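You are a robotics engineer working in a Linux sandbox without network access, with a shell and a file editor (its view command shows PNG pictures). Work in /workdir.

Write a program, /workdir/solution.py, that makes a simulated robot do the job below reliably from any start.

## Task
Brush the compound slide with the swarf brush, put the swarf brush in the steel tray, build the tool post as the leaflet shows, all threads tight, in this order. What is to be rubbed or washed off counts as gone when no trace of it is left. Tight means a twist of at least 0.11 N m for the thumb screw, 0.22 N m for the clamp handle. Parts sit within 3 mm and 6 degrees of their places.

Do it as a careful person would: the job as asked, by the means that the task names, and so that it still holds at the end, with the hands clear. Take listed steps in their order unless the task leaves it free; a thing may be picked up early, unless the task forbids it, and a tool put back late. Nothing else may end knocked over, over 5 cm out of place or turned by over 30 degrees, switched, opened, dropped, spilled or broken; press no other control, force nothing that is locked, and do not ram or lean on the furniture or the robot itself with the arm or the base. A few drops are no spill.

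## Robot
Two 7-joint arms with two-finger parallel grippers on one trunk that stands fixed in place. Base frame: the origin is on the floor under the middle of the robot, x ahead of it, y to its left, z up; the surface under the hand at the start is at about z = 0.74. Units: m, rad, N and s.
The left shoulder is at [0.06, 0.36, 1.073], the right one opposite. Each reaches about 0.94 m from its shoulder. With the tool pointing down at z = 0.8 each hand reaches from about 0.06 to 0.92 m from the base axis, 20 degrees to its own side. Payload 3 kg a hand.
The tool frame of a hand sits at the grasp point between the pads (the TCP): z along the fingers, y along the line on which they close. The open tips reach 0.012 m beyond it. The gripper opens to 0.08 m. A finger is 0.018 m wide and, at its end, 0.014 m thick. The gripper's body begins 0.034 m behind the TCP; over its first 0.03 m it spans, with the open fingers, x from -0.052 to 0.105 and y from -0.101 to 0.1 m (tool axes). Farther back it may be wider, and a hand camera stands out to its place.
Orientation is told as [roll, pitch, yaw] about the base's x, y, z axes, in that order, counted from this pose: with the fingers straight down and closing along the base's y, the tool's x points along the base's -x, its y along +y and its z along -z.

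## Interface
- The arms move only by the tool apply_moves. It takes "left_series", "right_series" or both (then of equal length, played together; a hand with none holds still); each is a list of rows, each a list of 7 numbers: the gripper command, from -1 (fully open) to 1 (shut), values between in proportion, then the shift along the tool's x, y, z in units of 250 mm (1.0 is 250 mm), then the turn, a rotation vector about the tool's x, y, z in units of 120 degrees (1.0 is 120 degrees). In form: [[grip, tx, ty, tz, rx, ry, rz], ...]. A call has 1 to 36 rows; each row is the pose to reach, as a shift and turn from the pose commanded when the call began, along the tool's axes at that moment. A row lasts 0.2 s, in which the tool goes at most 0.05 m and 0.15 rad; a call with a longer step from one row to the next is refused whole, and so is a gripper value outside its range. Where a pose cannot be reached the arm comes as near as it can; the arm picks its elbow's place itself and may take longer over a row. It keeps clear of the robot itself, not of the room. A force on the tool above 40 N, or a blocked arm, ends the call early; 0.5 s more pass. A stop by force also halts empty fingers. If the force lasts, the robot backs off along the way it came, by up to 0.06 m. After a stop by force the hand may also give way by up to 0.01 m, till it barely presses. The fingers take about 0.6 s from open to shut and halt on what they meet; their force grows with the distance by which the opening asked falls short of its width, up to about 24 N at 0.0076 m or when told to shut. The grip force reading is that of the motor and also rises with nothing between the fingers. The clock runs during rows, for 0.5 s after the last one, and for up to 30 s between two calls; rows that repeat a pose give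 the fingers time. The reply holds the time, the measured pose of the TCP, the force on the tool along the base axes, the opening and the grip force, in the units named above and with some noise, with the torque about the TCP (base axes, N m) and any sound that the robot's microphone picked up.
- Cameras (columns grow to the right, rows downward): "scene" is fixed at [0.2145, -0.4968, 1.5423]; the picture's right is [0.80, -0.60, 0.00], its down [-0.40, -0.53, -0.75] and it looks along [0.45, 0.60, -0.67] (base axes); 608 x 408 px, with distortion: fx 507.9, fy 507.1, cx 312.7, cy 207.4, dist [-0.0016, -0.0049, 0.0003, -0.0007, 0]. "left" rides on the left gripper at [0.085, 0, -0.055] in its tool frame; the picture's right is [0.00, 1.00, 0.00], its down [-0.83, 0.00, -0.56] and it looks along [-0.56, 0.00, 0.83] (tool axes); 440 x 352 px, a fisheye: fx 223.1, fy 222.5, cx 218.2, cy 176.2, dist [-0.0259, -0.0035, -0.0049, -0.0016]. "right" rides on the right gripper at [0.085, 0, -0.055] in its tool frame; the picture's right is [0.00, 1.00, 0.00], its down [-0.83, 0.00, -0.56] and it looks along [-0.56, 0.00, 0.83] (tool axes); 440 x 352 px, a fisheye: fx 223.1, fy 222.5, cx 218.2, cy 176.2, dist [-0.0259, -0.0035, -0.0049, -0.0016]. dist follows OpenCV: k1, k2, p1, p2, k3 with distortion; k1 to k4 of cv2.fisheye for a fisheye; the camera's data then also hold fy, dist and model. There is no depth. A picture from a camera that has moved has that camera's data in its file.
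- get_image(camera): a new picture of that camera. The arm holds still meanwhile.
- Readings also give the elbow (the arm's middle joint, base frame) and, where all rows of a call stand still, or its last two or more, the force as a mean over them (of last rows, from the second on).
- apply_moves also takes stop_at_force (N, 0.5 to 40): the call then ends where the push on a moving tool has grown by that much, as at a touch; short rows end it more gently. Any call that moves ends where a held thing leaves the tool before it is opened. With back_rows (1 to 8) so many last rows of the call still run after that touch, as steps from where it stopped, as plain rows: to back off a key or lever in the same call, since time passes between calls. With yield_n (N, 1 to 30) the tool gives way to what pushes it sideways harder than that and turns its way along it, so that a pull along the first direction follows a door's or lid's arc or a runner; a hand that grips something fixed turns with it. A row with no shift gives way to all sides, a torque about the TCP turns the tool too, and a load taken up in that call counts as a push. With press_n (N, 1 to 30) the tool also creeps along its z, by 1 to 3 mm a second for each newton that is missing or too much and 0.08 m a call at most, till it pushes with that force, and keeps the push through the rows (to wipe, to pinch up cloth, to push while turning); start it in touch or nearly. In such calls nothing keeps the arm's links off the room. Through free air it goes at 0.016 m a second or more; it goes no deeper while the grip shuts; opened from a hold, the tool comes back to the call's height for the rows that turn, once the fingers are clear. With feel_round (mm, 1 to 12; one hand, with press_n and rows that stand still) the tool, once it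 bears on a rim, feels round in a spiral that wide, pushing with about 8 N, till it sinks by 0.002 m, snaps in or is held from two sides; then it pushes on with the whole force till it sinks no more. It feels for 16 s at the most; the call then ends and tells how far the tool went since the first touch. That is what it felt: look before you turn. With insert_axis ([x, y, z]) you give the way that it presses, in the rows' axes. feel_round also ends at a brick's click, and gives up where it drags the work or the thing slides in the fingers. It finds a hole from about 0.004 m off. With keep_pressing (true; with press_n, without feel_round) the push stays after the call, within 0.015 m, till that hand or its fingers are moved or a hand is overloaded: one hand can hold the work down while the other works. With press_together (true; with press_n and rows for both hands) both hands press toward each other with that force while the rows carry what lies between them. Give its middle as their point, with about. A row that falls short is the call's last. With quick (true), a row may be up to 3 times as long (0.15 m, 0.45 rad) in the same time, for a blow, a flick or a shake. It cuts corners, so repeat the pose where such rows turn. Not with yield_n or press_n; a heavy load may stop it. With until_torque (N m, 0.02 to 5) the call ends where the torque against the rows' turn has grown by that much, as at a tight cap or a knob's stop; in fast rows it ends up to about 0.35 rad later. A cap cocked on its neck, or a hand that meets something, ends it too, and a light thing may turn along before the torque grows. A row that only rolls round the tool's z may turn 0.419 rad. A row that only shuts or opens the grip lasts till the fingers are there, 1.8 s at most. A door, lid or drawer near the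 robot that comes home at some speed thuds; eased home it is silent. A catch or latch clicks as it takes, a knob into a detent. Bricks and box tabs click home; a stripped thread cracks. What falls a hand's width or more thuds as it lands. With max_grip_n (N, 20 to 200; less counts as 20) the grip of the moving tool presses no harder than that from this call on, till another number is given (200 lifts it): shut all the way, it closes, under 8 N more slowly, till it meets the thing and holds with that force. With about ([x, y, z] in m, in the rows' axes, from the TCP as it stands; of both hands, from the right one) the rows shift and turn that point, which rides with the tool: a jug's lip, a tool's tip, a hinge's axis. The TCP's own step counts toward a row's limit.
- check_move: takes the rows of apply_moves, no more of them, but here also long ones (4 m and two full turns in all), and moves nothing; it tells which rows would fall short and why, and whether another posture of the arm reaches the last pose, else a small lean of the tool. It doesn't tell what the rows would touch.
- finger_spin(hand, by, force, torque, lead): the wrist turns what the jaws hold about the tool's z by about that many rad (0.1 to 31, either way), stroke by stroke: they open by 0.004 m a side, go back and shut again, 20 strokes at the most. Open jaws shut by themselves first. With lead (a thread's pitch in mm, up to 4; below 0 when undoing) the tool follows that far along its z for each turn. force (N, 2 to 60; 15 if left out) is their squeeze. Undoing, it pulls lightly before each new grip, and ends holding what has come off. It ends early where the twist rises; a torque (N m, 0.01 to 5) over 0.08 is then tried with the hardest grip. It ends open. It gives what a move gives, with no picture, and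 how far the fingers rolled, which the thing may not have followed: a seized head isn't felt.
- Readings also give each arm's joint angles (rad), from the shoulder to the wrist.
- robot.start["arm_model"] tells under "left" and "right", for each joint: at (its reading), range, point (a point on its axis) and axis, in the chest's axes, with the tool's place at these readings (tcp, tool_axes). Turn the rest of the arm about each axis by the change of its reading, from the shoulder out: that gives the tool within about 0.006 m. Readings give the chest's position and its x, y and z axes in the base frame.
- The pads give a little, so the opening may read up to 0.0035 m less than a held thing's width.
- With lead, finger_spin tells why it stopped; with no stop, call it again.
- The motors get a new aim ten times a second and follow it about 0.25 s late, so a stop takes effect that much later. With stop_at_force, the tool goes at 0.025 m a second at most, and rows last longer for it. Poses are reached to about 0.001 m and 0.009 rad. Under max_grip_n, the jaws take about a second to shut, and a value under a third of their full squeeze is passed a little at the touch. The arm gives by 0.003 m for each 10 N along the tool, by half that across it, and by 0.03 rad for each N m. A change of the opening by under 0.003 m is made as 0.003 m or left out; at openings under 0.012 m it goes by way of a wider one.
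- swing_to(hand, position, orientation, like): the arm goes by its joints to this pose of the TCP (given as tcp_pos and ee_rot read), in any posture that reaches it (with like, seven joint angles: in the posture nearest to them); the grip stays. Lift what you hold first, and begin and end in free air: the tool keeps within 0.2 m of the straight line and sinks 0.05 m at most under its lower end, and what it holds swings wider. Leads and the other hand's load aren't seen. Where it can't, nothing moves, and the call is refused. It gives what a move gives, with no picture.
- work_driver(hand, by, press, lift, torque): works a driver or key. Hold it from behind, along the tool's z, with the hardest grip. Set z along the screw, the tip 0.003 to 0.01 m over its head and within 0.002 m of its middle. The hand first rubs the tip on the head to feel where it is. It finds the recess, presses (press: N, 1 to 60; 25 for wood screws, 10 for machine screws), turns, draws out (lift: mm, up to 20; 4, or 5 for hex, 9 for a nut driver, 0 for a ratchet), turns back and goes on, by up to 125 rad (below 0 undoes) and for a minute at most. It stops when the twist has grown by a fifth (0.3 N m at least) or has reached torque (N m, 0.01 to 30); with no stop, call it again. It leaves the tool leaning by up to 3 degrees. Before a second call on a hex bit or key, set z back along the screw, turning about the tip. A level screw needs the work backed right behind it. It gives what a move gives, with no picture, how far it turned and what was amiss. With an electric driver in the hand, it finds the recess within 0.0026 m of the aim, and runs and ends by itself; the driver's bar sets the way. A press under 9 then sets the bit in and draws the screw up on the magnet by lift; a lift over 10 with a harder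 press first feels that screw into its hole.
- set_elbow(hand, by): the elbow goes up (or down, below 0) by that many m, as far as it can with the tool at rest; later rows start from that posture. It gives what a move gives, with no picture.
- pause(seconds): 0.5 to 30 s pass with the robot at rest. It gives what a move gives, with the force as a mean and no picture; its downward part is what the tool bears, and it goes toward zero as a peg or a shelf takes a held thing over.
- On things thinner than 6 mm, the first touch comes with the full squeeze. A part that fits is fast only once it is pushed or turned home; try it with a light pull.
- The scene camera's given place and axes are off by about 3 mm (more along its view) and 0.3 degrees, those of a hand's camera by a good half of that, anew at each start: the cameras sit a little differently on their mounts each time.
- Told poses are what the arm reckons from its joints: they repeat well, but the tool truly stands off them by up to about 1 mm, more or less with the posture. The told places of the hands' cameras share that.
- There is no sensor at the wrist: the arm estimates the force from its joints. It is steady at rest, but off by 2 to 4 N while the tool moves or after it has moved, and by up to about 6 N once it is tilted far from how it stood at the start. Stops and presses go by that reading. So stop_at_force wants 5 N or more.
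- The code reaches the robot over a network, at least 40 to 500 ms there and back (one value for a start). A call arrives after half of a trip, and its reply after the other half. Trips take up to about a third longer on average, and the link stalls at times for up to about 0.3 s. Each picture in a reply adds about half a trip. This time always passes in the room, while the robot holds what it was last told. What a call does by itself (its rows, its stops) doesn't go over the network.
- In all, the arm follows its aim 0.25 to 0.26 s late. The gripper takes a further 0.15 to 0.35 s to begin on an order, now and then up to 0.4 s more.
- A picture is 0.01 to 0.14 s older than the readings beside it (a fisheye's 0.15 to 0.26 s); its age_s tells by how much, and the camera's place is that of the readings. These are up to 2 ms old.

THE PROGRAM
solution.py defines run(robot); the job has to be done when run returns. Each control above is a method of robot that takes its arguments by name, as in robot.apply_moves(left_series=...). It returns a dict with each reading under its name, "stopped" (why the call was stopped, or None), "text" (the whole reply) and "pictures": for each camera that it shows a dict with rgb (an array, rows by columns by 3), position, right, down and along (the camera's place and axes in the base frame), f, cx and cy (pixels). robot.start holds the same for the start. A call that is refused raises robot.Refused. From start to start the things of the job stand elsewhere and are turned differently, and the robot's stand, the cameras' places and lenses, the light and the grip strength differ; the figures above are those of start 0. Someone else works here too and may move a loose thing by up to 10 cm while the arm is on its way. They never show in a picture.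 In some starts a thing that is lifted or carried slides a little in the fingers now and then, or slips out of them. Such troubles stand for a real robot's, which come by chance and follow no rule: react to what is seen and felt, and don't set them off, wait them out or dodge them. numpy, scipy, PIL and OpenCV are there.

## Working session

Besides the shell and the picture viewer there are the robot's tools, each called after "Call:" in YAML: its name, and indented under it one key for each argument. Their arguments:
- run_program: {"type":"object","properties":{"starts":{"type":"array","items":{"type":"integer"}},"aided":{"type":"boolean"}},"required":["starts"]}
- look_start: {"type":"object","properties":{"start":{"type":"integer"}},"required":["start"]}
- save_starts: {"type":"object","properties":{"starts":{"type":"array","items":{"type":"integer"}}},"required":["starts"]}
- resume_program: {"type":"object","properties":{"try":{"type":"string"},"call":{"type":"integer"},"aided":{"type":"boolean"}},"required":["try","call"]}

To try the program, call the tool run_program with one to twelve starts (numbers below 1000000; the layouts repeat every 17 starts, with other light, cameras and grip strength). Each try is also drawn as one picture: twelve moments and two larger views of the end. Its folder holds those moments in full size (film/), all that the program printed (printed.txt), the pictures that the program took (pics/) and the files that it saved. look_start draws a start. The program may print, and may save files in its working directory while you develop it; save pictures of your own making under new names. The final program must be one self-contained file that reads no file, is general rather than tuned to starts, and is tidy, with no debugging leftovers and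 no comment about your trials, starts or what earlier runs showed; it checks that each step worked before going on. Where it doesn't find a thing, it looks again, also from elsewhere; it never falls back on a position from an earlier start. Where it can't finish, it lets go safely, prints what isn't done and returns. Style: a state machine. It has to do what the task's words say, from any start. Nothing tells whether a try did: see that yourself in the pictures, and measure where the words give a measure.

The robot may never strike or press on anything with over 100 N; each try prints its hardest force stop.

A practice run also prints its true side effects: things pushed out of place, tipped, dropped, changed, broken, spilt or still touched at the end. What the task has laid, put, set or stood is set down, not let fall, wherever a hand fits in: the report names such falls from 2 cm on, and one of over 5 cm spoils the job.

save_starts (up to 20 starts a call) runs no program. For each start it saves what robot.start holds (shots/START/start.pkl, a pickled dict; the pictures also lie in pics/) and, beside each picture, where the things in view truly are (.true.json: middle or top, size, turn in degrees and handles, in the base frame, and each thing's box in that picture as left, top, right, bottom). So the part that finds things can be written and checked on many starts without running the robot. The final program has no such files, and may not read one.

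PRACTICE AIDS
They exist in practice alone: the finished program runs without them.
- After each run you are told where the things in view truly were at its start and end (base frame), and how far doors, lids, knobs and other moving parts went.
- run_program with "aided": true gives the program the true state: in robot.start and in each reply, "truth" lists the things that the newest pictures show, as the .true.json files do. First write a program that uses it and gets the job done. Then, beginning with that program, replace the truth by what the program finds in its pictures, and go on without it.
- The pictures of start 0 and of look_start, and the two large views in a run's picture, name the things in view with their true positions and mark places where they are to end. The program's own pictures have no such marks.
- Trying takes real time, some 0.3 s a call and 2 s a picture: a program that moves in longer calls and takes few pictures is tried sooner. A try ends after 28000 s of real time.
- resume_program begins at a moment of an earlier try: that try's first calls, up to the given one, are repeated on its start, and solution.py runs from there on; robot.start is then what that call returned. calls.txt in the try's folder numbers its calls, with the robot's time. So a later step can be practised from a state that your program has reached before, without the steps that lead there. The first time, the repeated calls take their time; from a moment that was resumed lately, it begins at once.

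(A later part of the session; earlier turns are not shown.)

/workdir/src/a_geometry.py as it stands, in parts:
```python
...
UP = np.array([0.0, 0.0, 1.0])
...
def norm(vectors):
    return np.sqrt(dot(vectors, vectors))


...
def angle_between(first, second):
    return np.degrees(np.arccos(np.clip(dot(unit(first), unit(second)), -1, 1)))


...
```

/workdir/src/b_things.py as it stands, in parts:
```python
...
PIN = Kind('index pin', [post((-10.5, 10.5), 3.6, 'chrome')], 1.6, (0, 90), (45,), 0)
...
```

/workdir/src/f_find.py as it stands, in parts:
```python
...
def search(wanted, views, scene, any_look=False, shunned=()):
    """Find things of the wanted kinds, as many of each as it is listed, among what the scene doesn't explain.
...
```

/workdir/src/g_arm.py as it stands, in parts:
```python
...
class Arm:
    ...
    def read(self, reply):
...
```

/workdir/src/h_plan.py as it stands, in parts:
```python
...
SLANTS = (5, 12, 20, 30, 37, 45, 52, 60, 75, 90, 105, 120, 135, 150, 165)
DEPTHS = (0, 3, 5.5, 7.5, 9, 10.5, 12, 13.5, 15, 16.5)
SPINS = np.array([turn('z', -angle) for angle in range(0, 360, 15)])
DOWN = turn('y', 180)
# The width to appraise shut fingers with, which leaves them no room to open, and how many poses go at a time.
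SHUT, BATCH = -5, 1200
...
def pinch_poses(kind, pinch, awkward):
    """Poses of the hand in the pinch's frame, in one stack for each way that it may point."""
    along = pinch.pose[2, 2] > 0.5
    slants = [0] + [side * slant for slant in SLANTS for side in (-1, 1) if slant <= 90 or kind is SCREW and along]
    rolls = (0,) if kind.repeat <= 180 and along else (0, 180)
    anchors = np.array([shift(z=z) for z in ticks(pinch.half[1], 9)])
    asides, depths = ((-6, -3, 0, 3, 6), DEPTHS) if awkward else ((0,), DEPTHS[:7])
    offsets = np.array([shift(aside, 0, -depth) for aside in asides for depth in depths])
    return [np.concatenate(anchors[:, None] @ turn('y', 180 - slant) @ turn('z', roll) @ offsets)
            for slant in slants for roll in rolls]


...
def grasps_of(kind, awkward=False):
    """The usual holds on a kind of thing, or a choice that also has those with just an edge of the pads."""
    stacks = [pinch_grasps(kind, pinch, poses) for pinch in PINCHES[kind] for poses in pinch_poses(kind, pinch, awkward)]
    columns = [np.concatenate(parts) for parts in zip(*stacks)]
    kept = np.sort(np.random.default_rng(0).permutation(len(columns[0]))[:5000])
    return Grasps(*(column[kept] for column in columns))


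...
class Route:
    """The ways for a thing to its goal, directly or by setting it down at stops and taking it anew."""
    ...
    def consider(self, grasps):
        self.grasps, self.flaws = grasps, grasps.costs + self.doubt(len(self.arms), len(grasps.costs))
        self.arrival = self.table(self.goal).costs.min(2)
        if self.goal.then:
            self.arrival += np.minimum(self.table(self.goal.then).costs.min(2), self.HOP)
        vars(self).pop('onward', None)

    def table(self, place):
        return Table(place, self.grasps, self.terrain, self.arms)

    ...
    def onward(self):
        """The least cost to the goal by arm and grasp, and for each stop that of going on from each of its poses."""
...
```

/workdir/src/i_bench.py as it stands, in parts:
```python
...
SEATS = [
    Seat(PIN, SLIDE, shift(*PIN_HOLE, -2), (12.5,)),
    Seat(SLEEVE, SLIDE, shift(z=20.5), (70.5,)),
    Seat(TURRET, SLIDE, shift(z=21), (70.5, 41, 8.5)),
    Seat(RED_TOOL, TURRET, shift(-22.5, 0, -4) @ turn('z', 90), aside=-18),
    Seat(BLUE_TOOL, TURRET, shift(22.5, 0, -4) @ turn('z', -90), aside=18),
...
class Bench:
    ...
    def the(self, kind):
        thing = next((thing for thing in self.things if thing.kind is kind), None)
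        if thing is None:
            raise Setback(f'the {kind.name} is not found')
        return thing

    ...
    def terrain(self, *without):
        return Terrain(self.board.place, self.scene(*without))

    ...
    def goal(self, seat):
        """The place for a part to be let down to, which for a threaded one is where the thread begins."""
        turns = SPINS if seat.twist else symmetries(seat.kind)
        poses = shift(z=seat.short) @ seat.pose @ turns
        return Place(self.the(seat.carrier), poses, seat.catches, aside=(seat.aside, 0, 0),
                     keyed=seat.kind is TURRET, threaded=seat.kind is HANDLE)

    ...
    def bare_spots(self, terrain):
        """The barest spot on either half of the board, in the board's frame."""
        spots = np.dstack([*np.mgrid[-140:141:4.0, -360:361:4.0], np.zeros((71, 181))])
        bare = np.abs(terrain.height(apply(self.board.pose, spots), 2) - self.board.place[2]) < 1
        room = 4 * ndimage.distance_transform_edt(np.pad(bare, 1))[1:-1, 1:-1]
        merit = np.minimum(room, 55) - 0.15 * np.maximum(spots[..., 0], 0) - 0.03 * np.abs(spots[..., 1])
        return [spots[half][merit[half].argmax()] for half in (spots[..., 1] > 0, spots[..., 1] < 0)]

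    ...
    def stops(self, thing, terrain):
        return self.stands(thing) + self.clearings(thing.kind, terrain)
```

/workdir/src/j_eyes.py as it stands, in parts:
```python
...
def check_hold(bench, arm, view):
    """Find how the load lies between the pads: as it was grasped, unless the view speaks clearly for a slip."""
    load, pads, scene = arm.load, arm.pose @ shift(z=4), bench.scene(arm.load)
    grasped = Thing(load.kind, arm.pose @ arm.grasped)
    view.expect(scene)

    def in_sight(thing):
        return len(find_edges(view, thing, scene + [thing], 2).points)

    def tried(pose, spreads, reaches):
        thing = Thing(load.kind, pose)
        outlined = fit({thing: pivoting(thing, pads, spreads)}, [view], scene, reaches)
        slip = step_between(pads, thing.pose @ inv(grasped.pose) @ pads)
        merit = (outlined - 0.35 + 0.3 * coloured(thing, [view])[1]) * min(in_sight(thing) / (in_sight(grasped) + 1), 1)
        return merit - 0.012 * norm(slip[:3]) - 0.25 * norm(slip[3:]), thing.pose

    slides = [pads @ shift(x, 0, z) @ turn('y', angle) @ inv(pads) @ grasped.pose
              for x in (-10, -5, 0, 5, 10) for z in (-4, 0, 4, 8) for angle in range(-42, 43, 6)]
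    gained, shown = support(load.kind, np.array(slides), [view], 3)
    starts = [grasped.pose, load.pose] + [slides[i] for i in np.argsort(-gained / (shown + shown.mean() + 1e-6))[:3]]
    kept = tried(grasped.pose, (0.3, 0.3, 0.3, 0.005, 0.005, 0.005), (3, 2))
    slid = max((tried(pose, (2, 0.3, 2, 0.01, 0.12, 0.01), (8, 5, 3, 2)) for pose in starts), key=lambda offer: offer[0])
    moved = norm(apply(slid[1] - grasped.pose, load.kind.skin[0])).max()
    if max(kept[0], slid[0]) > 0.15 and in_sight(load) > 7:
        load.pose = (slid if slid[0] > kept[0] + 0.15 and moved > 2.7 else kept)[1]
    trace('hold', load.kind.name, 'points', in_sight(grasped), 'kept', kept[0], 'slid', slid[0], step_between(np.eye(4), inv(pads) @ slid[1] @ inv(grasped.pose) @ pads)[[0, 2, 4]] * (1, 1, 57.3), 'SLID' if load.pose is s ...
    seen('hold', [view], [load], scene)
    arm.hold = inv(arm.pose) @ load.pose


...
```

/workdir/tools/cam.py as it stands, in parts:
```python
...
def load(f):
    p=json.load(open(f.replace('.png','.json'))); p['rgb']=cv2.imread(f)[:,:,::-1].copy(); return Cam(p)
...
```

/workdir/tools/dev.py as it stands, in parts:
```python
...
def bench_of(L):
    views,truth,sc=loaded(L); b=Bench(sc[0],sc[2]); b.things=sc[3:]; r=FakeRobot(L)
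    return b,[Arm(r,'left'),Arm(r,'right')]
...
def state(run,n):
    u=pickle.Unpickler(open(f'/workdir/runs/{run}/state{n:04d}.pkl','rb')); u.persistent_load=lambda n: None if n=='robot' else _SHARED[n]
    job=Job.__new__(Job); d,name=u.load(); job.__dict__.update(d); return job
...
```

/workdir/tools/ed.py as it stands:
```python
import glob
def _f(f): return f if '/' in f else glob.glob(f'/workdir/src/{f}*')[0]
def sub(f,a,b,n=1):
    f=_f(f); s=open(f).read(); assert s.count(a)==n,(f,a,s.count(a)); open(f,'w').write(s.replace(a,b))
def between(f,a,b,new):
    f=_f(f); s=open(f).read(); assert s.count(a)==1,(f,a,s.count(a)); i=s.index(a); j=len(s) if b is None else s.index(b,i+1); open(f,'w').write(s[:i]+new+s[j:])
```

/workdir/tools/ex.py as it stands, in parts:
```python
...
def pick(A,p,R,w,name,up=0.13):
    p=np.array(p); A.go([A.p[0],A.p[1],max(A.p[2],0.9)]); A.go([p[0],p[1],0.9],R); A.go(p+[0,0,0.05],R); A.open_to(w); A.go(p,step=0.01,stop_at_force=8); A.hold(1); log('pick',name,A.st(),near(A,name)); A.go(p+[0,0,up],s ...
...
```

```bash
cd /workdir && export OMP_NUM_THREADS=1 OPENBLAS_NUM_THREADS=1 && cat > /tmp/p1.py <<'EOF'
exec(open('/workdir/tools/dev.py').read())
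job=state('056_start23',308); b=job.bench; th=b.the(PIN); T=b.terrain(th); nod=lambda *s: np.zeros(s)
print(th.place, len(grasps_of(PIN).poses), len(grasps_of(PIN,True).poses), b.bare_spots(T))
R=Route(PIN,b.goal(SEATS[0]),b.stops(th,T),T,job.arms,nod)
for awk in (False,True):
    R.consider(grasps_of(PIN,awk) if awk else grasps_of(PIN))
    G=R.grasps; sl=angle_between(G.poses[:,:3,2],-UP).round()
    print('awk',awk,'arrival',R.arrival.min(1), np.unique(sl[np.isfinite(R.arrival).any(0)]))
    for stop in R.stops:
        c=R.table(stop).costs; ok=np.isfinite(c).any((0,2))
        print(' stop',stop.poses[0][:3,3].round(),angle_between(stop.poses[0][:3,2],UP).round(),len(stop.poses),ok.sum(),{(int(s),int(w)):int((ok&(sl==s)&(G.widths==w)).sum()) for s in np.unique(sl[ok]) for w in (8,21) if (ok&(sl==s)&(G.widths==w)).any()}, 'onward',R.onward[1][stop].min().round(1))
    if awk:
        oks=[np.isfinite(R.table(stop).costs).any((0,2)) for stop in R.stops]
        for i,o in enumerate(oks): print(i,[int((o&p).sum()) for p in oks])
b,arms=bench_of(0); th=b.the(PIN); T=b.terrain(th); R=Route(PIN,b.goal(SEATS[0]),b.stops(th,T),T,arms,nod); R.consider(grasps_of(PIN,True)); G=R.grasps
cs=[R.table(stop).costs.min((0,2)) for stop in R.stops]; oks=[np.isfinite(c) for c in cs]
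for i,o in enumerate(oks): print(i,[int((o&p).sum()) for p in oks])
for g in np.flatnonzero(oks[1]&oks[2]): print(G.poses[g][:3,3],angle_between(G.poses[g][:3,2],-UP).round(),G.costs[g].round(1),cs[1][g].round(1),cs[2][g].round(1))
EOF
time python3 /tmp/p1.py; grep -n "class Terrain" -A60 src/*.py | cut -d- -f3- | head -90
```

```text
[744.87 -28.85 758.5 ] 576 3035 [array([ -8., 128.,   0.]), array([   0., -144.,    0.])]
awk False arrival [2.01  inf] [12. 20.]
 stop [ -85. -156.   10.] 0.0 48 50 {(0, 8): 5, (5, 8): 10, (12, 8): 10, (20, 8): 8, (30, 8): 6, (37, 8): 6, (45, 8): 4, (52, 8): 1} onward 7.5
 stop [ -8. 128.  10.] 0.0 24 114 {(0, 8): 11, (5, 8): 22, (12, 8): 20, (20, 8): 20, (30, 8): 18, (37, 8): 12, (45, 8): 7, (52, 8): 4} onward 9.0
 stop [ -8. 128.   4.] 90.0 48 32 {(75, 8): 4, (90, 8): 8, (90, 21): 20} onward inf
 stop [   0. -144.   10.] 0.0 24 110 {(0, 8): 11, (5, 8): 22, (12, 8): 20, (20, 8): 18, (30, 8): 16, (37, 8): 11, (45, 8): 7, (52, 8): 5} onward 9.0
 stop [   0. -144.    4.] 90.0 48 24 {(90, 8): 8, (90, 21): 16} onward inf
awk True arrival [1.44 4.39] [ 5. 12. 20. 30. 37. 45.]
 stop [ -85. -156.   10.] 0.0 48 304 {(0, 8): 35, (5, 8): 70, (12, 8): 56, (20, 8): 46, (30, 8): 30, (37, 8): 28, (45, 8): 22, (52, 8): 9, (60, 8): 8} onward 7.3
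 stop [ -8. 128.  10.] 0.0 24 686 {(0, 8): 70, (5, 8): 140, (12, 8): 130, (20, 8): 118, (30, 8): 104, (37, 8): 65, (45, 8): 44, (52, 8): 15} onward 8.8
 stop [ -8. 128.   4.] 90.0 48 185 {(52, 8): 3, (60, 8): 6, (75, 8): 18, (90, 8): 40, (90, 21): 118} onward inf
 stop [   0. -144.   10.] 0.0 24 690 {(0, 8): 70, (5, 8): 138, (12, 8): 130, (20, 8): 116, (30, 8): 102, (37, 8): 63, (45, 8): 44, (52, 8): 26, (60, 8): 1} onward 8.8
 stop [   0. -144.    4.] 90.0 48 170 {(52, 8): 2, (60, 8): 6, (75, 8): 12, (90, 8): 40, (90, 21): 110} onward inf
0 [304, 284, 0, 286, 0]
1 [284, 686, 0, 678, 0]
2 [0, 0, 185, 0, 170]
3 [286, 678, 0, 690, 0]
4 [0, 0, 170, 0, 170]
0 [304, 285, 0, 301, 0]
1 [285, 687, 0, 679, 0]
2 [0, 0, 185, 1, 159]
3 [301, 679, 1, 761, 3]
4 [0, 0, 159, 3, 170]
src/f_find.py:5:class Terrain:
    """The height of the things' tops over each square millimetre round a middle point."""
    HALF = np.array([350, 700])

    def __init__(self, middle, things):
        self.corner, self.level = np.round(middle[:2]) - self.HALF, middle[2]
        self.roofs = [thing for thing in things if overhangs(thing, self.level)]
        self.top = np.zeros(2 * self.HALF, np.float32)
        self.widened = {0: self.top}
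        for shape in (shape for thing in things for shape in thing.shapes()):
            corners = shape.corners()[:, :2] - self.corner
            low, high = (np.clip(c, 0, 2 * self.HALF).astype(int) for c in (corners.min(0), corners.max(0) + 1))
            top = self.top[low[0]:high[0], low[1]:high[1]]
            if shape.form == 'block' and min(shape.half[:2]) > 100 and shape.pose[2, 2] > 0.9999:
                outline = cv2.convexHull(np.int32(np.round(corners - low)[:, ::-1]))
                np.maximum(top, cv2.fillConvexPoly(top * 0, outline, shape.pose[2, 3] + shape.half[2]), out=top)
            elif top.size:
                starts = np.dstack([*np.mgrid[low[0]:high[0], low[1]:high[1]], np.full(top.shape, 2000.0)])
                near, far = shape.span(starts + (*self.corner, 0), -UP)
                np.maximum(top, np.where(near < far, 2000 - near, 0), out=top)

    def height(self, points, margin=0):
        """The highest top within the margin of each point."""
        if margin not in self.widened:
            disc = np.hypot(*np.mgrid[-margin:margin + 1, -margin:margin + 1]) <= margin + 0.3
            self.widened[margin] = cv2.dilate(self.top, disc.astype(np.uint8))
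        cells = np.clip(points[..., :2] - self.corner + 0.5, 0, 2 * self.HALF - 1).astype(int)
        return self.widened[margin][cells[..., 0], cells[..., 1]]

    def covers(self, thing):
        points = apply(thing.pose, thing.kind.skin[0])
        return np.any(Terrain(thing.place, self.roofs).height(points) > points[:, 2] + 12)

    def settled(self, kind, poses):
        """The poses moved straight up or down until the thing touches."""
        solid = kind.skin[0][kind.skin[2] != 'shade']
        points = apply(poses, solid[thinned(len(solid), 250)])
        poses = poses.copy()
        poses[:, 2, 3] += (self.height(points) - points[..., 2]).max(1)
        return poses


def overhangs(thing, level):
    """Whether this is a tool so high over the board's level that other things may lie under its ends."""
    return thing.kind in TOOLS and thing.place[2] > level + 35


def thinned(count, most):
    return np.random.default_rng(0).permutation(count)[:most]


def nearest_views(views, point, count):
    """The views that show a point best."""
    def worth(view):
        toward = point - view.eye
        return (sample(view.depth, view.project(point)) > norm(toward) - 30) * (unit(toward) @ view.pose[:3, 2]) / norm(toward)
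    return sorted(views, key=worth, reverse=True)[:count]


def support(kind, poses, views, detail=10):
    """For each pose: the area in mm2 that speaks for it less that against it, and the area in sight.
real	0m47.361s
user	0m45.454s
sys	0m1.500s
```

```bash
cd /workdir && for r in runs/*_start19 runs/*_start36 runs/*_start53; do [ -f $r/log.txt ] && { echo == $r; grep -E "index pin|sank|drop" $r/log.txt | awk '/FIT index/{g=1} g' | grep -v confirm | head -24 | cut -c1-190; }; done 2>/dev/null | head -120; echo; grep -h "hold index pin" runs/*/log.txt | wc -l;  grep -A1 "hold .*SLID" runs/0[3-5]*/log.txt | grep -v "^--" | cut -c1-190 | sed 's/runs.//; s/.log.txt//' | paste - - | awk '{print}' | cut -c1-260 | sed 's/ \+/ /g' | head -80
```

```text
== runs/018_start19
== runs/031_start36
[164 382s] ==== FIT index pin real 493s
[164 382s] pick index pin left cost 20.66 at pick 1.16 flaw 0.66 arrival inf tilt 4.2 grasp [10.5  0.   8. ] [-1.  0. -0.] 8.0 21.1
[171 405s]      truth index pin err [ 2.3  0.6 -0.4] tilt 90/90 yaw -87/93.0 z 0.744 
[171 405s] pick index pin left cost 20.88 at pick 1.46 flaw 0.66 arrival inf tilt 4.2 grasp [10.5  0.   8. ] [-1.  0. -0.] 8.0 17.2
[176 414s] grip index pin 6.7 for 8.0 [ 0.9 -1.8  0.2]
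[177 416s] drop stop 18.79 [648.99 241.14 758.48] tilt 0.01 run 0 lift 0
[179 420s] hold index pin kept 0.06 slid 0.35 [-0.14  0.03  3.73]  opening 6.7
[179 420s]      truth index pin err [1.6 1.8 0. ] tilt 90/90 yaw -15/120.0 z 0.773 
[181 426s] sank stopped in row 15  [-0.33  0.08 -0.05] [ 0.9 -2.6  1.1] 6.7
[183 428s] pick index pin left cost 14.01 at pick 2.83 flaw 2.81 arrival inf tilt 52.99 grasp [-11.11   0.     9.77] [ 0.6  0.  -0.8] 8.0 21.1
[193 460s]      truth index pin err [-0.5  2.8 -0.5] tilt 90/90 yaw 120/120.0 z 0.759 
[193 460s] pick index pin right cost 13.86 at pick 2.3 flaw 2.43 arrival inf tilt 38.0 grasp [11.16  0.    7.52] [-0.79  0.   -0.62] 8.0 21.1
[199 484s] grip index pin 6.5 for 8.0 [ 0.5  1.5 -0.8]
[200 486s] drop stop 9.25 [648.99 241.14 765.47] tilt 51.99 run 0 lift 0
[203 493s] hold index pin kept 0.18 slid 0.25 [ 0.04  0.12 -0.25]  opening 6.5
[203 493s]      truth index pin err [ 0.7  0.4 -0.8] tilt 0/1 yaw -165/-36.0 z 0.781 
[205 499s] sank stopped in row 18  [ 0.19 -0.08 -0.22] [-0.4  3.  -1. ] 6.5
[207 502s] pick index pin left cost 3.89 at pick 0.0 flaw 1.71 arrival 2.17 tilt 0.01 grasp [-0.   0.  15.5] [ 0.  0. -1.] 8.0 21.1
[216 521s]      truth index pin err [0.4 1.  0.5] tilt 0/0 yaw -165/-36.0 z 0.765 
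[216 521s] pick index pin left cost 3.89 at pick 0.0 flaw 1.71 arrival 2.17 tilt 0.0 grasp [-0.   0.  15.5] [ 0.  0. -1.] 8.0 21.1
[221 531s] grip index pin 6.7 for 8.0 [-1.1 -1.3  1.4]
[222 532s] drop goal 2.16 [788.99  66.03 778.96] tilt 0.02 run 0 lift 0
[224 536s] hold index pin kept 0.26 slid 0.42 [-0.05  0.41 -5.55] SLID opening 6.7
[224 536s]      truth index pin err [ 0.7 -0.1 -0.7] tilt 6/1 yaw -45/-51.0 z 0.863 
== runs/037_start53
[113 304s] ==== FIT index pin real 436s
[113 304s] pick index pin left cost 13.93 at pick 3.15 flaw 2.62 arrival inf tilt 60.0 grasp [-10.45   0.    11.09] [ 0.5   0.   -0.87] 8.0 21.1
[121 336s]      truth index pin err [ 0.5  2.  -0.5] tilt 90/90 yaw 93/93.0 z 0.744 
[121 336s] pick index pin left cost 13.9 at pick 3.15 flaw 2.62 arrival inf tilt 60.0 grasp [-10.45   0.    11.09] [ 0.5   0.   -0.87] 8.0 21.1
[126 349s] grip index pin 6.4 for 8.0 [-0.8  0.2  1.7]
[127 352s] drop stop 8.3 [648.46 241.4  765.6 ] tilt 29.95 run 0 lift 0
[129 359s] hold index pin points 18 kept 0.06 slid 0.45 [-0.41 -0.85 -0.17]  opening 6.4
[129 359s]      truth index pin err [ 1.   0.1 -0.8] tilt 0/1 yaw -30/-80.0 z 0.781 
[131 367s] sank stopped in row 20  [ 0.23  0.11 -0.43] [-0.7 -0.4  1.3] 6.4
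[133 370s] pick index pin left cost 3.96 at pick 0.0 flaw 1.71 arrival 2.24 tilt 0.06 grasp [-0.   0.  15.5] [ 0.  0. -1.] 8.0 21.1
[140 382s]      truth index pin err [-0.   1.4  0.5] tilt 0/0 yaw -30/-80.0 z 0.765 
[140 382s] pick index pin left cost 3.96 at pick 0.0 flaw 1.71 arrival 2.24 tilt 0.0 grasp [-0.   0.  15.5] [ 0.  0. -1.] 8.0 21.1
[145 394s] grip index pin 6.0 for 8.0 [-0.8 -0.1  1.3]
[146 396s] drop goal 2.18 [789.72  65.63 778.97] tilt 0.02 run 0 lift 0
[148 400s] hold index pin points 22 kept 0.29 slid 0.52 [ 0.25  0.71 -5.04]  opening 6.5
[148 400s]      truth index pin err [-0.2  1.1  0.1] tilt 0/0 yaw -45/-61.0 z 0.862 
[150 408s] sank stopped in row 14  [ 0.2   0.29 12.01] [-1.9  1.   0.6] 6.5
[150 408s] drop stop 6.95 [659.62 -90.19 765.61] tilt 0.06 run 0 lift 0
[152 414s] hold index pin points 22 kept -0.02 slid 0.14 [ 0.46  0.55 -1.38]  opening 6.5
[152 414s]      truth index pin err [-0.3  0.8  0.5] tilt 0/0 yaw -60/-75.0 z 0.786 
[154 421s] sank stopped in row 14  [0.19 0.36 7.06] [-0.6  0.2  0.7] 6.5
[156 427s] sank stopped in row 13  [-0.03 -0.34  0.46] [-0.7  0.5  0. ] 6.5
[157 427s] hold index pin points 8 kept 0.23 slid 0.54 [ 0.43  0.47 -1.33]  opening 6.5
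[157 427s]      truth index pin err [ 0.   1.5 -0. ] tilt 0/0 yaw -60/-76.0 z 0.766 

248
031_start34:[55 151s] hold thumb screw kept 0.42 slid 0.6 [-0.23 0.6 4.37] SLID opening 16.4	031_start34-[55 151s] truth thumb screw err [1.4 0.3 0.2] tilt 5/0 yaw -150/-146.0 z 0.776 
031_start34:[113 311s] hold index pin kept -0.0 slid -0.0 [ 0. -0. -0.] SLID opening 6.6	031_start34-[113 311s] truth index pin err [0. 0.9 0.2] tilt 0/1 yaw -45/-54.0 z 0.815 
031_start34:[179 477s] hold index pin kept -0.0 slid -0.0 [0. 0. 0.] SLID opening 6.6	031_start34-[179 477s] truth index pin err [ 0.9 1.2 -0.2] tilt 0/0 yaw -45/-74.0 z 0.815 
031_start34:[330 854s] hold red tool kept 0.19 slid 0.42 [-5.36 3.34 4.93] SLID opening 11.9	031_start34-[330 854s] truth red tool err [ 3.2 3. -0.9] tilt 5/5 yaw -135/135.0 z 0.777 
031_start34:[332 858s] hold red tool kept 0.08 slid 0.42 [-5.72 2.85 4.93] SLID opening 11.9	031_start34-[332 858s] truth red tool err [ 4. 2.9 -0.4] tilt 0/0 yaw -149/121.0 z 0.776 
031_start34:[383 978s] hold red tool kept 0.27 slid 0.57 [ 0.37 0.61 -4.76] SLID opening 11.5	031_start34-[383 978s] truth red tool err [-0.1 0.5 -0.2] tilt 5/5 yaw 180/90.0 z 0.839 
031_start34:[385 982s] hold red tool kept 0.39 slid 0.63 [ 0.55 0.61 -5.13] SLID opening 11.5	031_start34-[385 982s] truth red tool err [ 0.5 -0. 0.5] tilt 1/0 yaw 179/89.0 z 0.842 
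031_start34:[572 1471s] hold thumb screw kept -0.0 slid -0.0 [-0. 0. 0.] SLID opening 16.8	031_start34-[572 1471s] truth thumb screw err [0.6 0. 2.2] tilt 0/0 yaw -49/98.0 z 0.83 
031_start35:[177 414s] hold index pin kept -0.0 slid -0.0 [ 0. 0. -0.] SLID opening 6.6	031_start35-[177 414s] truth index pin err [0.2 0.9 0.1] tilt 0/1 yaw -45/-97.0 z 0.78 
031_start36:[48 121s] hold thumb screw kept 0.35 slid 0.51 [0.64 0.4 2.53] SLID opening 16.8	031_start36-[48 121s] truth thumb screw err [-1.1 -0. 0.4] tilt 2/5 yaw -15/158.0 z 0.804 
031_start36:[224 536s] hold index pin kept 0.26 slid 0.42 [-0.05 0.41 -5.55] SLID opening 6.7	031_start36-[224 536s] truth index pin err [ 0.7 -0.1 -0.7] tilt 6/1 yaw -45/-51.0 z 0.863 
031_start36:[228 542s] hold index pin kept -0.0 slid -0.0 [0. 0. 0.] SLID opening 6.7	031_start36-[228 542s] truth index pin err [-0.5 0.6 -0.2] tilt 0/1 yaw -45/-52.0 z 0.816 
031_start36:[232 550s] hold index pin kept -0.0 slid -0.0 [0. 0. 0.] SLID opening 6.7	031_start36-[232 550s] truth index pin err [-0.6 0.8 -0.1] tilt 0/1 yaw -45/-52.0 z 0.816 
031_start36:[245 580s] hold index pin kept 0.21 slid 0.4 [-0.39 -0.61 15.96] SLID opening 6.7	031_start36-[245 580s] truth index pin err [-1.9 2.8 0.4] tilt 16/1 yaw -60/-67.0 z 0.766 
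031_start36:[294 681s] hold index pin kept 0.37 slid 0.53 [-0.27 -0.08 -4.75] SLID opening 6.7	031_start36-[294 681s] truth index pin err [ 0.3 0. -0.3] tilt 5/1 yaw -45/-74.0 z 0.862 
031_start36:[298 687s] hold index pin kept 0.4 slid 0.58 [-0.33 -0.05 -5.01] SLID opening 6.7	031_start36-[298 687s] truth index pin err [-0. -0.6 0.1] tilt 5/1 yaw -45/-74.0 z 0.862 
031_start38:[51 122s] hold thumb screw kept 0.43 slid 0.59 [-2.28 1.64 0.14] SLID opening 16.8	031_start38-[51 122s] truth thumb screw err [ 0.3 0.1 -2. ] tilt 0/1 yaw 150/144.0 z 0.776 
031_start38:[93 217s] hold swarf brush kept 0.25 slid 0.43 [ 1.05 -1.12 2.74] SLID opening 17.3	031_start38-[93 217s] truth swarf brush err [-2.8 0.9 3.7] tilt 33/32 yaw -15/-15.0 z 0.862 
031_start38:[135 321s] hold index pin kept -0.0 slid -0.0 [ 0. 0. -0.] SLID opening 6.7	031_start38-[135 321s] truth index pin err [ 0.5 1. -0.7] tilt 0/1 yaw -45/-75.0 z 0.78 
031_start38:[343 730s] hold thumb screw kept -0.0 slid -0.0 [ 0. -0. -0.] SLID opening 16.5	031_start38-[343 730s] truth thumb screw err [-0.3 -0.1 1.2] tilt 0/0 yaw -47/147.0 z 0.83 
032_start40:[227 587s] hold blue tool kept 0.05 slid 0.43 [-1. 3.37 10.71] SLID opening 11.6	032_start40-[227 587s] truth blue tool err [ 0.9 -1. 0.3] tilt 11/11 yaw -31/-121.0 z 0.771 
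032_start40:[229 590s] hold blue tool kept -0.09 slid 0.39 [-1.36 3.54 10.42] SLID opening 11.6	032_start40-[229 590s] truth blue tool err [ 1.1 -1.2 0.2] tilt 0/1 yaw -30/-120.0 z 0.78 
032_start41:[103 266s] hold swarf brush kept 0.15 slid 0.38 [ 0.7 -0.69 4.44] SLID opening 17.0	032_start41-[103 266s] truth swarf brush err [-0.3 -0.2 3.3] tilt 34/33 yaw 75/74.0 z 0.835 
032_start41:[110 289s] hold swarf brush kept -0.02 slid 0.36 [2.02 0.49 7.32] SLID opening 17.0	032_start41-[110 289s] truth swarf brush err [-1. -1.3 3.2] tilt 37/36 yaw 74/74.0 z 0.841 
032_start41:[112 295s] hold swarf brush kept 0.06 slid 0.29 [1.19 0.75 6.96] SLID opening 17.0	032_start41-[112 295s] truth swarf brush err [-4.1 2.8 0.8] tilt 0/1 yaw 1/0.0 z 0.79 
032_start41:[254 593s] hold blue tool kept -0.05 slid 0.62 [ 1.17 2.12 -18.49] SLID opening 11.9	032_start41-[254 593s] truth blue tool err [-0.8 1.2 -0.8] tilt 18/18 yaw 30/-60.0 z 0.778 
032_start41:[256 596s] hold blue tool kept -0.03 slid 0.65 [ 0.91 1.94 -18.1 ] SLID opening 11.9	032_start41-[256 596s] truth blue tool err [-0.1 0.9 0.4] tilt 0/0 yaw 45/-45.0 z 0.773 
032_start41:[900 2071s] hold clamp handle kept 0.28 slid 0.46 [-0.38 -0.83 5. ] SLID opening 27.3	032_start41-[900 2071s] truth clamp handle err [ 0.5 -0.9 1.3] tilt 95/94 yaw -121/-121.0 z 0.779 
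032_start41:[902 2074s] hold clamp handle kept 0.3 slid 0.47 [-0.18 -0.97 5.61] SLID opening 27.3	032_start41-[902 2074s] truth clamp handle err [ 0.2 -1.5 0.1] tilt 91/89 yaw -120/-120.0 z 0.781 
032_start45:[49 129s] hold swarf brush kept 0.32 slid 0.49 [0.93 0.48 1.55] SLID opening 16.9	032_start45-[49 129s] truth swarf brush err [-0.4 0.4 2.8] tilt 28/29 yaw 0/0.0 z 0.86 
032_start45:[69 185s] hold swarf brush kept 0.33 slid 0.55 [ 1.84 0.45 -2.52] SLID opening 16.9	032_start45-[69 185s] truth swarf brush err [-1.5 -0.9 -0.3] tilt 2/1 yaw 1/0.0 z 0.792 
032_start45:[409 916s] hold thumb screw kept 0.16 slid 0.35 [-0.29 -0.94 3.85] SLID opening 16.5	032_start45-[409 916s] truth thumb screw err [-0.9 -1.3 0.6] tilt 84/85 yaw 63/-45.0 z 0.777 
032_start45:[496 1140s] hold thumb screw kept 0.24 slid 0.4 [ 0.45 1.72 -2.57] SLID opening 16.3	032_start45-[496 1140s] truth thumb screw err [-0.6 -1. -0.7] tilt 3/1 yaw 89/-108.0 z 0.857 
032_start47:[57 148s] hold swarf brush kept 0.11 slid 0.33 [ 2.04 -0.31 3.72] SLID opening 17.2	032_start47-[57 148s] truth swarf brush err [1.2 3.4 3.3] tilt 34/33 yaw -106/-105.0 z 0.842 
032_start47:[136 322s] hold index pin kept -0.0 slid -0.0 [0. 0. 0.] SLID opening 6.6	032_start47-[136 322s] truth index pin err [ 0.5 -0. 0.1] tilt 0/0 yaw -45/-57.0 z 0.816 
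032_start47:[140 331s] hold index pin kept -0.0 slid -0.0 [ 0. -0. -0.] SLID opening 6.6	032_start47-[140 331s] truth index pin err [0.4 0.2 0.2] tilt 0/0 yaw -45/-56.0 z 0.815 
032_start47:[145 343s] hold index pin kept -0.0 slid -0.0 [0. 0. 0.] SLID opening 6.6	032_start47-[145 343s] truth index pin err [0.2 0.2 0.4] tilt 0/0 yaw -45/-56.0 z 0.779 
032_start47:[295 656s] hold blue tool kept 0.05 slid 0.38 [-0.55 -0.04 4.71] SLID opening 11.7	032_start47-[295 656s] truth blue tool err [ 0.1 -0. 0.3] tilt 5/5 yaw -0/-90.0 z 0.839 
032_start47:[297 659s] hold blue tool kept 0.1 slid 0.33 [-0.67 0.15 4.5 ] SLID opening 11.7	032_start47-[297 659s] truth blue tool err [ 0.4 -0.2 0.3] tilt 0/1 yaw -1/-91.0 z 0.842 
032_start47:[518 1184s] hold thumb screw kept -0.0 slid 0.41 [-0.1 7.73 6.13] SLID opening 16.8	032_start47-[518 1184s] truth thumb screw err [ 2.5 3.4 -3.4] tilt 6/0 yaw 43/-103.0 z 0.83 
032_start48:[113 275s] hold index pin kept -0.0 slid -0.0 [ 0. -0. -0.] SLID opening 6.6	032_start48-[113 275s] truth index pin err [ 0.7 -0.1 -0.3] tilt 0/0 yaw -45/-97.0 z 0.78 
032_start48:[497 1101s] hold thumb screw kept -0.0 slid -0.0 [-0. 0. 0.] SLID opening 16.5	032_start48-[497 1101s] truth thumb screw err [ 0.3 -0.4 0.7] tilt 0/0 yaw -51/141.0 z 0.83 
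032_start49:[57 147s] hold thumb screw kept 0.12 slid 0.58 [-0.32 0.94 -7.77] SLID opening 16.8	032_start49-[57 147s] truth thumb screw err [-1.8 -1.2 0.3] tilt 8/3 yaw -165/-174.0 z 0.776 
032_start49:[76 194s] hold swarf brush kept 0.14 slid 0.34 [ 1.3 -0.72 2.53] SLID opening 16.8	032_start49-[76 194s] truth swarf brush err [-3.3 0.8 3.2] tilt 33/32 yaw -15/-15.0 z 0.862 
032_start49:[78 200s] hold swarf brush kept 0.15 slid 0.33 [ 2.05 -1.02 3.07] SLID opening 16.8	032_start49-[78 200s] truth swarf brush err [0. 3. 3.3] tilt 33/32 yaw -105/-105.0 z 0.847 
032_start49:[85 224s] hold swarf brush kept 0.15 slid 0.32 [ 1.98 -1.2 2.81] SLID opening 16.8	032_start49-[85 224s] truth swarf brush err [-0.1 3. 4.2] tilt 33/32 yaw -105/-105.0 z 0.846 
032_start49:[92 248s] hold swarf brush kept 0.11 slid 0.31 [ 1.77 -0.77 2.69] SLID opening 16.8	032_start49-[92 248s] truth swarf brush err [0.1 2.9 3.1] tilt 33/32 yaw -105/-105.0 z 0.847 
032_start49:[158 405s] hold index pin kept -0.0 slid -0.0 [ 0. 0. -0.] SLID opening 6.6	032_start49-[158 405s] truth index pin err [-1.4 0. 0.2] tilt 0/1 yaw -45/150.0 z 0.78 
032_start49:[183 460s] hold centre sleeve kept 0.06 slid 0.49 [0.56 1.75 3.2 ] SLID opening 19.1	032_start49-[183 460s] truth centre sleeve err [-0.7 -0.7 0.2] tilt 3/0 yaw 29/133.0 z 0.883 
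032_start49:[188 479s] hold centre sleeve kept 0.28 slid 0.73 [1.46 1.78 3.79] SLID opening 19.1	032_start49-[188 479s] truth centre sleeve err [-0.5 0. -0.2] tilt 1/0 yaw 30/134.0 z 0.802 
032_start49:[564 1392s] hold thumb screw kept -0.3 slid -0.06 [ 0.37 -3.5 -42.45] SLID opening 16.8	032_start49-[564 1392s] truth thumb screw err [5.6 5.6 9.8] tilt 43/0 yaw 43/-147.0 z 0.83 
032_start49:[570 1405s] hold thumb screw kept 0.1 slid 0.25 [ 1.33 1.92 -3.11] SLID opening 16.8	032_start49-[570 1405s] truth thumb screw err [ 1.1 1.6 -0.4] tilt 3/2 yaw 45/-147.0 z 0.803 
032_start49:[575 1417s] hold thumb screw kept 0.13 slid 0.3 [-0.82 7.11 -4.49] SLID opening 16.4	032_start49-[575 1417s] truth thumb screw err [-2.4 6.8 0.3] tilt 1/2 yaw 105/-86.0 z 0.803 
032_start49:[579 1424s] hold thumb screw kept 0.07 slid 0.26 [ 1.12 2.39 -6.32] SLID opening 16.4	032_start49-[579 1424s] truth thumb screw err [0.1 2.8 2.7] tilt 2/3 yaw 90/-102.0 z 0.804 
032_start49:[581 1428s] hold thumb screw kept 0.01 slid 0.26 [ 2.95 4.01 -3.9 ] SLID opening 16.4	032_start49-[581 1428s] truth thumb screw err [-0.6 2.8 -0.1] tilt 3/5 yaw 90/-102.0 z 0.803 
032_start49:[597 1467s] hold thumb screw kept 0.07 slid 0.36 [ 2.65 3.76 -3.02] SLID opening 16.4	032_start49-[597 1467s] truth thumb screw err [-0.2 2. 0.2] tilt 1/3 yaw 90/-101.0 z 0.776 
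032_start49:[725 1799s] hold thumb screw kept 0.26 slid 0.41 [ 5.46 6.17 -3.39] SLID opening 16.4	032_start49-[725 1799s] truth thumb screw err [2.1 4.2 6.7] tilt 3/0 yaw -123/-180.0 z 0.845 
032_start49:[727 1802s] hold thumb screw kept 0.24 slid 0.43 [ 5.05 6.89 -2.53] SLID opening 16.4	032_start49-[727 1802s] truth thumb screw err [1.3 3.5 6.1] tilt 1/4 yaw -124/180.0 z 0.851 
032_start49:[731 1809s] hold thumb screw kept 0.24 slid 0.41 [ 4.92 6.77 -2.23] SLID opening 16.4	032_start49-[731 1809s] truth thumb screw err [1.6 3.5 5.6] tilt 0/3 yaw -124/180.0 z 0.852 
032_start49:[762 1884s] hold thumb screw kept 0.08 slid 0.28 [ 4.57 7.13 -5.7 ] SLID opening 16.4	032_start49-[762 1884s] truth thumb screw err [1.9 2.6 5.1] tilt 4/1 yaw -135/169.0 z 0.799 
032_start49:[766 1891s] hold thumb screw kept 0.06 slid 0.27 [ 4.02 8.01 -6.56] SLID opening 16.4	032_start49-[766 1891s] truth thumb screw err [1.4 3. 4.8] tilt 1/2 yaw -135/168.0 z 0.799 
034_start37:[534 1356s] hold thumb screw kept 0.14 slid 0.37 [-0.08 0.78 -9.11] SLID opening 16.8	034_start37-[534 1356s] truth thumb screw err [2.8 2.7 1.1] tilt 9/1 yaw 38/121.0 z 0.857 
034_start39:[71 207s] hold swarf brush kept 0.17 slid 0.35 [ 0.78 -0.55 2.78] SLID opening 16.9	034_start39-[71 207s] truth swarf brush err [-0.8 -2.5 2.2] tilt 33/32 yaw 74/74.0 z 0.836 
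034_start39:[78 230s] hold swarf brush kept 0.19 slid 0.36 [ 1.81 -0.2 2.63] SLID opening 16.9	034_start39-[78 230s] truth swarf brush err [-1. -3. 2.7] tilt 33/32 yaw 74/74.0 z 0.84 
034_start39:[85 252s] hold swarf brush kept 0.02 slid 0.24 [1.79 1.16 7.23] SLID opening 16.9	034_start39-[85 252s] truth swarf brush err [-1.6 -3.9 3. ] tilt 37/36 yaw 74/74.0 z 0.838 
034_start65:[51 121s] hold thumb screw kept 0.28 slid 0.44 [-0.39 0.86 -4.3 ] SLID opening 17.0	034_start65-[51 121s] truth thumb screw err [-1.1 -0. -1.2] tilt 4/2 yaw -150/-164.0 z 0.776 
034_start65:[133 305s] hold index pin kept -0.0 slid 0.28 [-10.01 -4.05 -42.08] SLID opening 7.0	034_start65-[133 305s] truth index pin err [ 12.8 -12. 8. ] tilt 42/0 yaw -46/-102.0 z 0.815 
034_start65:[137 316s] hold index pin kept -0.0 slid 0.26 [-10.09 -4.31 -36.49] SLID opening 7.0	034_start65-[137 316s] truth index pin err [ 11.5 -11.7 7.2] tilt 37/0 yaw -45/-102.0 z 0.815 
034_start65:[204 465s] hold index pin kept -0.0 slid 0.26 [-10.05 -4.2 -36.31] SLID opening 7.0	034_start65-[204 465s] truth index pin err [ 11.2 -10.9 6. ] tilt 36/1 yaw -45/-146.0 z 0.816 
036_start65:[305 706s] hold thumb screw points 52 kept 0.1 slid 0.35 [1.7 1.6 0.74] SLID opening 16.6	036_start65-[305 706s] truth thumb screw err [-0.5 0.6 0.2] tilt 1/2 yaw 1/-167.0 z 0.855 
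036_start65:[309 715s] hold thumb screw points 52 kept 0.16 slid 0.44 [1.84 2.21 0.54] SLID opening 16.6	036_start65-[309 715s] truth thumb screw err [-0. 0.9 0.1] tilt 0/1 yaw -14/177.0 z 0.857 
036_start65:[312 724s] hold thumb screw points 38 kept 0.13 slid 0.45 [1.81 1.8 3.11] SLID opening 16.6	036_start65-[312 724s] truth thumb screw err [-0.5 0.8 -0.1] tilt 2/0 yaw -14/177.0 z 0.83 
036_start65:[467 1085s] hold thumb screw points 40 kept -0.06 slid 0.37 [-10.38 4.45 11.5 ] SLID opening 11.2	036_start65-[467 1085s] truth thumb screw err [ 5.4 4.1 -6. ] tilt 80/83 yaw 154/-152.0 z 0.777 
036_start65:[471 1090s] hold thumb screw points 40 kept 0.03 slid 0.41 [-9.84 4.79 7.27] SLID opening 10.9	036_start65-[471 1090s] truth thumb screw err [ 6. 4.2 -6. ] tilt 80/83 yaw 142/-153.0 z 0.777 
036_start65:[473 1092s] hold thumb screw points 40 kept -0.01 slid 0.41 [-1.22 -0.58 -3.6 ] SLID opening 10.9	036_start65-[473 1092s] truth thumb screw err [ 0.6 1.6 -0. ] tilt 80/83 yaw 57/-156.0 z 0.781 
036_start74:[70 174s] hold swarf brush points 123 kept 0.05 slid 0.25 [ 1.64 -0.95 3.28] SLID opening 17.0	036_start74-[70 174s] truth swarf brush err [2.4 0.5 3. ] tilt 33/34 yaw -160/-160.0 z 0.841 
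036_start74:[77 197s] hold swarf brush points 122 kept 0.05 slid 0.27 [ 2.55 -0.28 4.02] SLID opening 17.0	036_start74-[77 197s] truth swarf brush err [2.9 0.6 2.8] tilt 34/34 yaw -161/-160.0 z 0.843 
036_start74:[84 219s] hold swarf brush points 123 kept 0.07 slid 0.3 [ 1.99 -0.28 4.01] SLID opening 17.0	036_start74-[84 219s] truth swarf brush err [2.6 1.1 2.7] tilt 34/34 yaw -161/-161.0 z 0.844 
036_start74:[297 665s] hold thumb screw points 55 kept 0.15 slid 0.35 [ 0.22 1.15 -2.72] SLID opening 16.6	036_start74-[297 665s] truth thumb screw err [ 1. 0.6 -0.9] tilt 3/1 yaw -70/52.0 z 0.857 
036_start74:[540 1178s] hold thumb screw points 52 kept 0.1 slid 0.33 [ -0.27 1.45 -10.22] SLID opening 16.4	036_start74-[540 1178s] truth thumb screw err [ 2.4 -0.4 0.5] tilt 11/3 yaw -45/34.0 z 0.804 
```

```bash
cd /workdir && cat > /tmp/hs.py <<'EOF'
import glob,re,sys,collections
import numpy as np
C=collections.Counter()
for f in sorted(glob.glob('/workdir/runs/0[3-5]*/log.txt')):
    L=open(f).read().split('\n')
    for a,b in zip(L,L[1:]):
        m=re.search(r'hold (.*) points (\d+) kept (\S+) slid (\S+) \[(.*)\] (SLID)?',a); t=re.search(r'err \[(.*)\] tilt (\S+)/(\S+)',b)
        if not(m and t): continue
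        try: dt=abs(float(t[2])-float(t[3]))
        except: continue
        if m[1].split()[-1] in('pin','sleeve','washer','collar'): dt=min(dt,abs(180-float(t[2])-float(t[3])))
        e=np.linalg.norm(np.array(t[1].split(),float)); bad=dt>8 or e>5.5
        C[m[1],bool(m[6]),bool(bad)]+=1
        if m[1]=='index pin' and (m[6] or bad) or m[6] and bad: print(f.split('/')[3],a[:110],'|',t[0])
for k in sorted(C): print(k,C[k])
EOF
python3 /tmp/hs.py | sed 's/ \+/ /g' | cut -c1-190
```

```text
036_start65 [467 1085s] hold thumb screw points 40 kept -0.06 slid 0.37 [-10.38 4.45 11.5 ] SLID opening 11.2 | err [ 5.4 4.1 -6. ] tilt 80/83
036_start65 [471 1090s] hold thumb screw points 40 kept 0.03 slid 0.41 [-9.84 4.79 7.27] SLID opening 10.9 | err [ 6. 4.2 -6. ] tilt 80/83
036_start74 [1110 2526s] hold thrust washer points 51 kept 0.11 slid 0.47 [-5.65 2.9 -0.55] SLID opening 24.7 | err [ 1.3 -4.9 -3.4] tilt 0/3
036_start74 [1112 2529s] hold thrust washer points 51 kept 0.33 slid 0.53 [-5.29 3.32 -0.65] SLID opening 24.7 | err [ 3.1 -3.5 -4. ] tilt 0/3
045_start74 [156 337s] hold index pin points 8 kept 0.02 slid 0.19 [ 0.03 -4.01 23.63] SLID opening 6.0 | err [3.3 4.2 5.1] tilt 23/2
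045_start74 [165 357s] hold index pin points 8 kept 0.26 slid 0.49 [-0.55 -0.81 10.87] SLID opening 6.0 | err [1.8 1.9 0.9] tilt 11/5
056_start23 [104 259s] hold index pin points 8 kept 0.03 slid 0.24 [-0.07 -0.14 23.03] SLID opening 6.5 | err [3.5 2.6 1. ] tilt 23/1
056_start23 [114 279s] hold index pin points 20 kept 0.01 slid 0.16 [ 5.15 -3.73 21.71] SLID opening 6.5 | err [4.7 6.3 5.5] tilt 22/4
056_start23 [116 283s] hold index pin points 20 kept 0.13 slid 0.11 [-0.23 -0.24 0.16] opening 6.5 | err [0.7 9.5 2.4] tilt 0/23
056_start23 [155 371s] hold index pin points 8 kept 0.31 slid 0.37 [-0.18 -0.23 0.21] opening 6.8 | err [-0.5 1.9 -3.7] tilt 22/46
('blue tool', False, False) 19
('centre sleeve', False, False) 84
('clamp handle', False, False) 35
('index pin', False, False) 141
('index pin', False, True) 2
('index pin', True, False) 1
('index pin', True, True) 3
('red tool', False, False) 22
('red tool', False, True) 2
('red tool', True, False) 1
('spacing collar', False, False) 71
('swarf brush', False, False) 101
('swarf brush', True, False) 11
('thrust washer', False, False) 143
('thrust washer', False, True) 1
('thrust washer', True, False) 2
('thrust washer', True, True) 2
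('thumb screw', False, False) 256
('thumb screw', False, True) 5
('thumb screw', True, False) 19
('thumb screw', True, True) 2
('tool turret', False, False) 78
```

```bash
cd /workdir && export OMP_NUM_THREADS=1 OPENBLAS_NUM_THREADS=1 && cat > /tmp/ed17c.py <<'EOF'
exec(open('/workdir/tools/ed.py').read())
sub('j', """    if max(kept[0], slid[0]) > 0.15 and in_sight(load) > 7:
        load.pose = (slid if slid[0] > kept[0] + 0.15 and moved > 2.7 else kept)[1]
""", """    if max(kept[0], slid[0]) > 0.15 and in_sight(load) > 7:
        load.pose = (slid if slid[0] - kept[0] > max(0.15, 5 / in_sight(load)) and moved > 2.7 else kept)[1]
""")
sub('h', """    asides, depths = ((-6, -3, 0, 3, 6), DEPTHS) if awkward else ((0,), DEPTHS[:7])
""", """    asides, depths = ((-6, -3, 0, 3, 6), FINE_DEPTHS.get(kind, DEPTHS)) if awkward else ((0,), DEPTHS[:7])
""")
sub('h', """DEPTHS = (0, 3, 5.5, 7.5, 9, 10.5, 12, 13.5, 15, 16.5)
""", """DEPTHS = (0, 3, 5.5, 7.5, 9, 10.5, 12, 13.5, 15, 16.5)
# To stand up a thin thing that lies, the corners of slanted fingers have to come right down to the board.
FINE_DEPTHS = {PIN: (0, 3, 5.5, *np.arange(7.5, 17, 0.5))}
""")
EOF
python3 /tmp/ed17c.py; cat > /tmp/p2.py <<'EOF'
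exec(open('/workdir/tools/dev.py').read())
job=state('056_start23',308); b=job.bench; th=b.the(PIN); T=b.terrain(th); nod=lambda *s: np.zeros(s)
R=Route(PIN,b.goal(SEATS[0]),b.stops(th,T),T,job.arms,nod); R.consider(grasps_of(PIN,True)); G=R.grasps; print(len(G.poses))
cs=[R.table(stop).costs.min((0,2)) for stop in R.stops]; oks=[np.isfinite(c) for c in cs]
for i,o in enumerate(oks): print(i,[int((o&p).sum()) for p in oks])
for g in np.flatnonzero(oks[4]&(angle_between(G.poses[:,:3,2],-UP)<70)): print(G.poses[g][:3,3],angle_between(G.poses[g][:3,2],-UP).round(),'x',G.poses[g][2,0].round(2),G.costs[g].round(1),[c[g].round(1) for c in cs])
R.pick(th)
EOF
time python3 /tmp/p2.py | sed 's/np.float64//g'
```

```text
5000
0 [609, 568, 0, 573, 0]
1 [568, 1297, 0, 1285, 0]
2 [0, 0, 448, 0, 414]
3 [573, 1285, 0, 1302, 0]
4 [0, 0, 414, 0, 414]
[-11.31   0.     6.31] 45.0 x -0.71 2.6 [(inf), (inf), (4.0), (inf), (4.0)]
[-11.31   0.     2.07] 45.0 x -0.71 2.8 [(inf), (inf), (4.0), (inf), (4.0)]
[-11.31   0.    -2.17] 45.0 x -0.71 2.6 [(inf), (inf), (4.0), (inf), (4.0)]
[-11.43   0.     3.93] 52.0 x -0.79 2.6 [(inf), (inf), (2.2), (inf), (2.2)]
[-11.82   0.     4.23] 52.0 x -0.79 2.9 [(inf), (inf), (1.9), (inf), (2.2)]
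[-11.3    0.     0.02] 52.0 x -0.79 2.6 [(inf), (inf), (2.2), (inf), (2.2)]
[-11.7    0.     0.33] 52.0 x -0.79 2.9 [(inf), (inf), (2.0), (inf), (2.2)]
[-11.57   0.    -3.57] 52.0 x -0.79 2.8 [(inf), (inf), (2.2), (inf), (2.2)]
[-11.57   0.     6.43] 52.0 x -0.79 2.8 [(inf), (inf), (2.2), (inf), (2.2)]
[11.23  0.   -5.45] 60.0 x 0.87 2.4 [(inf), (inf), (3.4), (inf), (1.9)]
[11.66  0.   -5.2 ] 60.0 x 0.87 2.8 [(inf), (inf), (3.2), (inf), (1.9)]
[11.49  0.    5.1 ] 60.0 x 0.87 2.6 [(inf), (inf), (1.9), (inf), (1.9)]
[11.29  0.    8.45] 60.0 x 0.87 2.8 [(inf), (inf), (1.9), (inf), (1.9)]
[11.23  0.    4.55] 60.0 x 0.87 2.4 [(inf), (inf), (1.9), (inf), (1.9)]
[11.66  0.    4.8 ] 60.0 x 0.87 2.8 [(inf), (inf), (1.7), (inf), (1.9)]
[11.46  0.    8.15] 60.0 x 0.87 2.8 [(inf), (inf), (1.9), (inf), (1.9)]
[-11.29   0.     8.45] 60.0 x -0.87 2.8 [(inf), (inf), (1.9), (inf), (1.9)]
[-11.49   0.     5.1 ] 60.0 x -0.87 2.6 [(inf), (inf), (1.9), (inf), (1.9)]
[-11.26   0.     1.5 ] 60.0 x -0.87 2.4 [(inf), (inf), (1.9), (inf), (1.9)]
[-11.69   0.     1.75] 60.0 x -0.87 2.9 [(inf), (inf), (1.7), (inf), (1.9)]
[-11.46   0.    -1.85] 60.0 x -0.87 2.6 [(inf), (inf), (1.9), (inf), (1.9)]
[-11.66   0.    -5.2 ] 60.0 x -0.87 2.8 [(inf), (inf), (1.7), (inf), (1.9)]
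[-11.23   0.     4.55] 60.0 x -0.87 2.4 [(inf), (inf), (1.9), (inf), (1.9)]
[-11.66   0.     4.8 ] 60.0 x -0.87 2.8 [(inf), (inf), (1.7), (inf), (1.9)]
pick index pin right cost 50.83 at pick 0.3 flaw 0.45 arrival inf tilt 0.03 grasp [10.5  0.  -2. ] [-1.  0. -0.] 8.0 21.1
real	0m41.017s
user	0m39.979s
sys	0m0.940s
```

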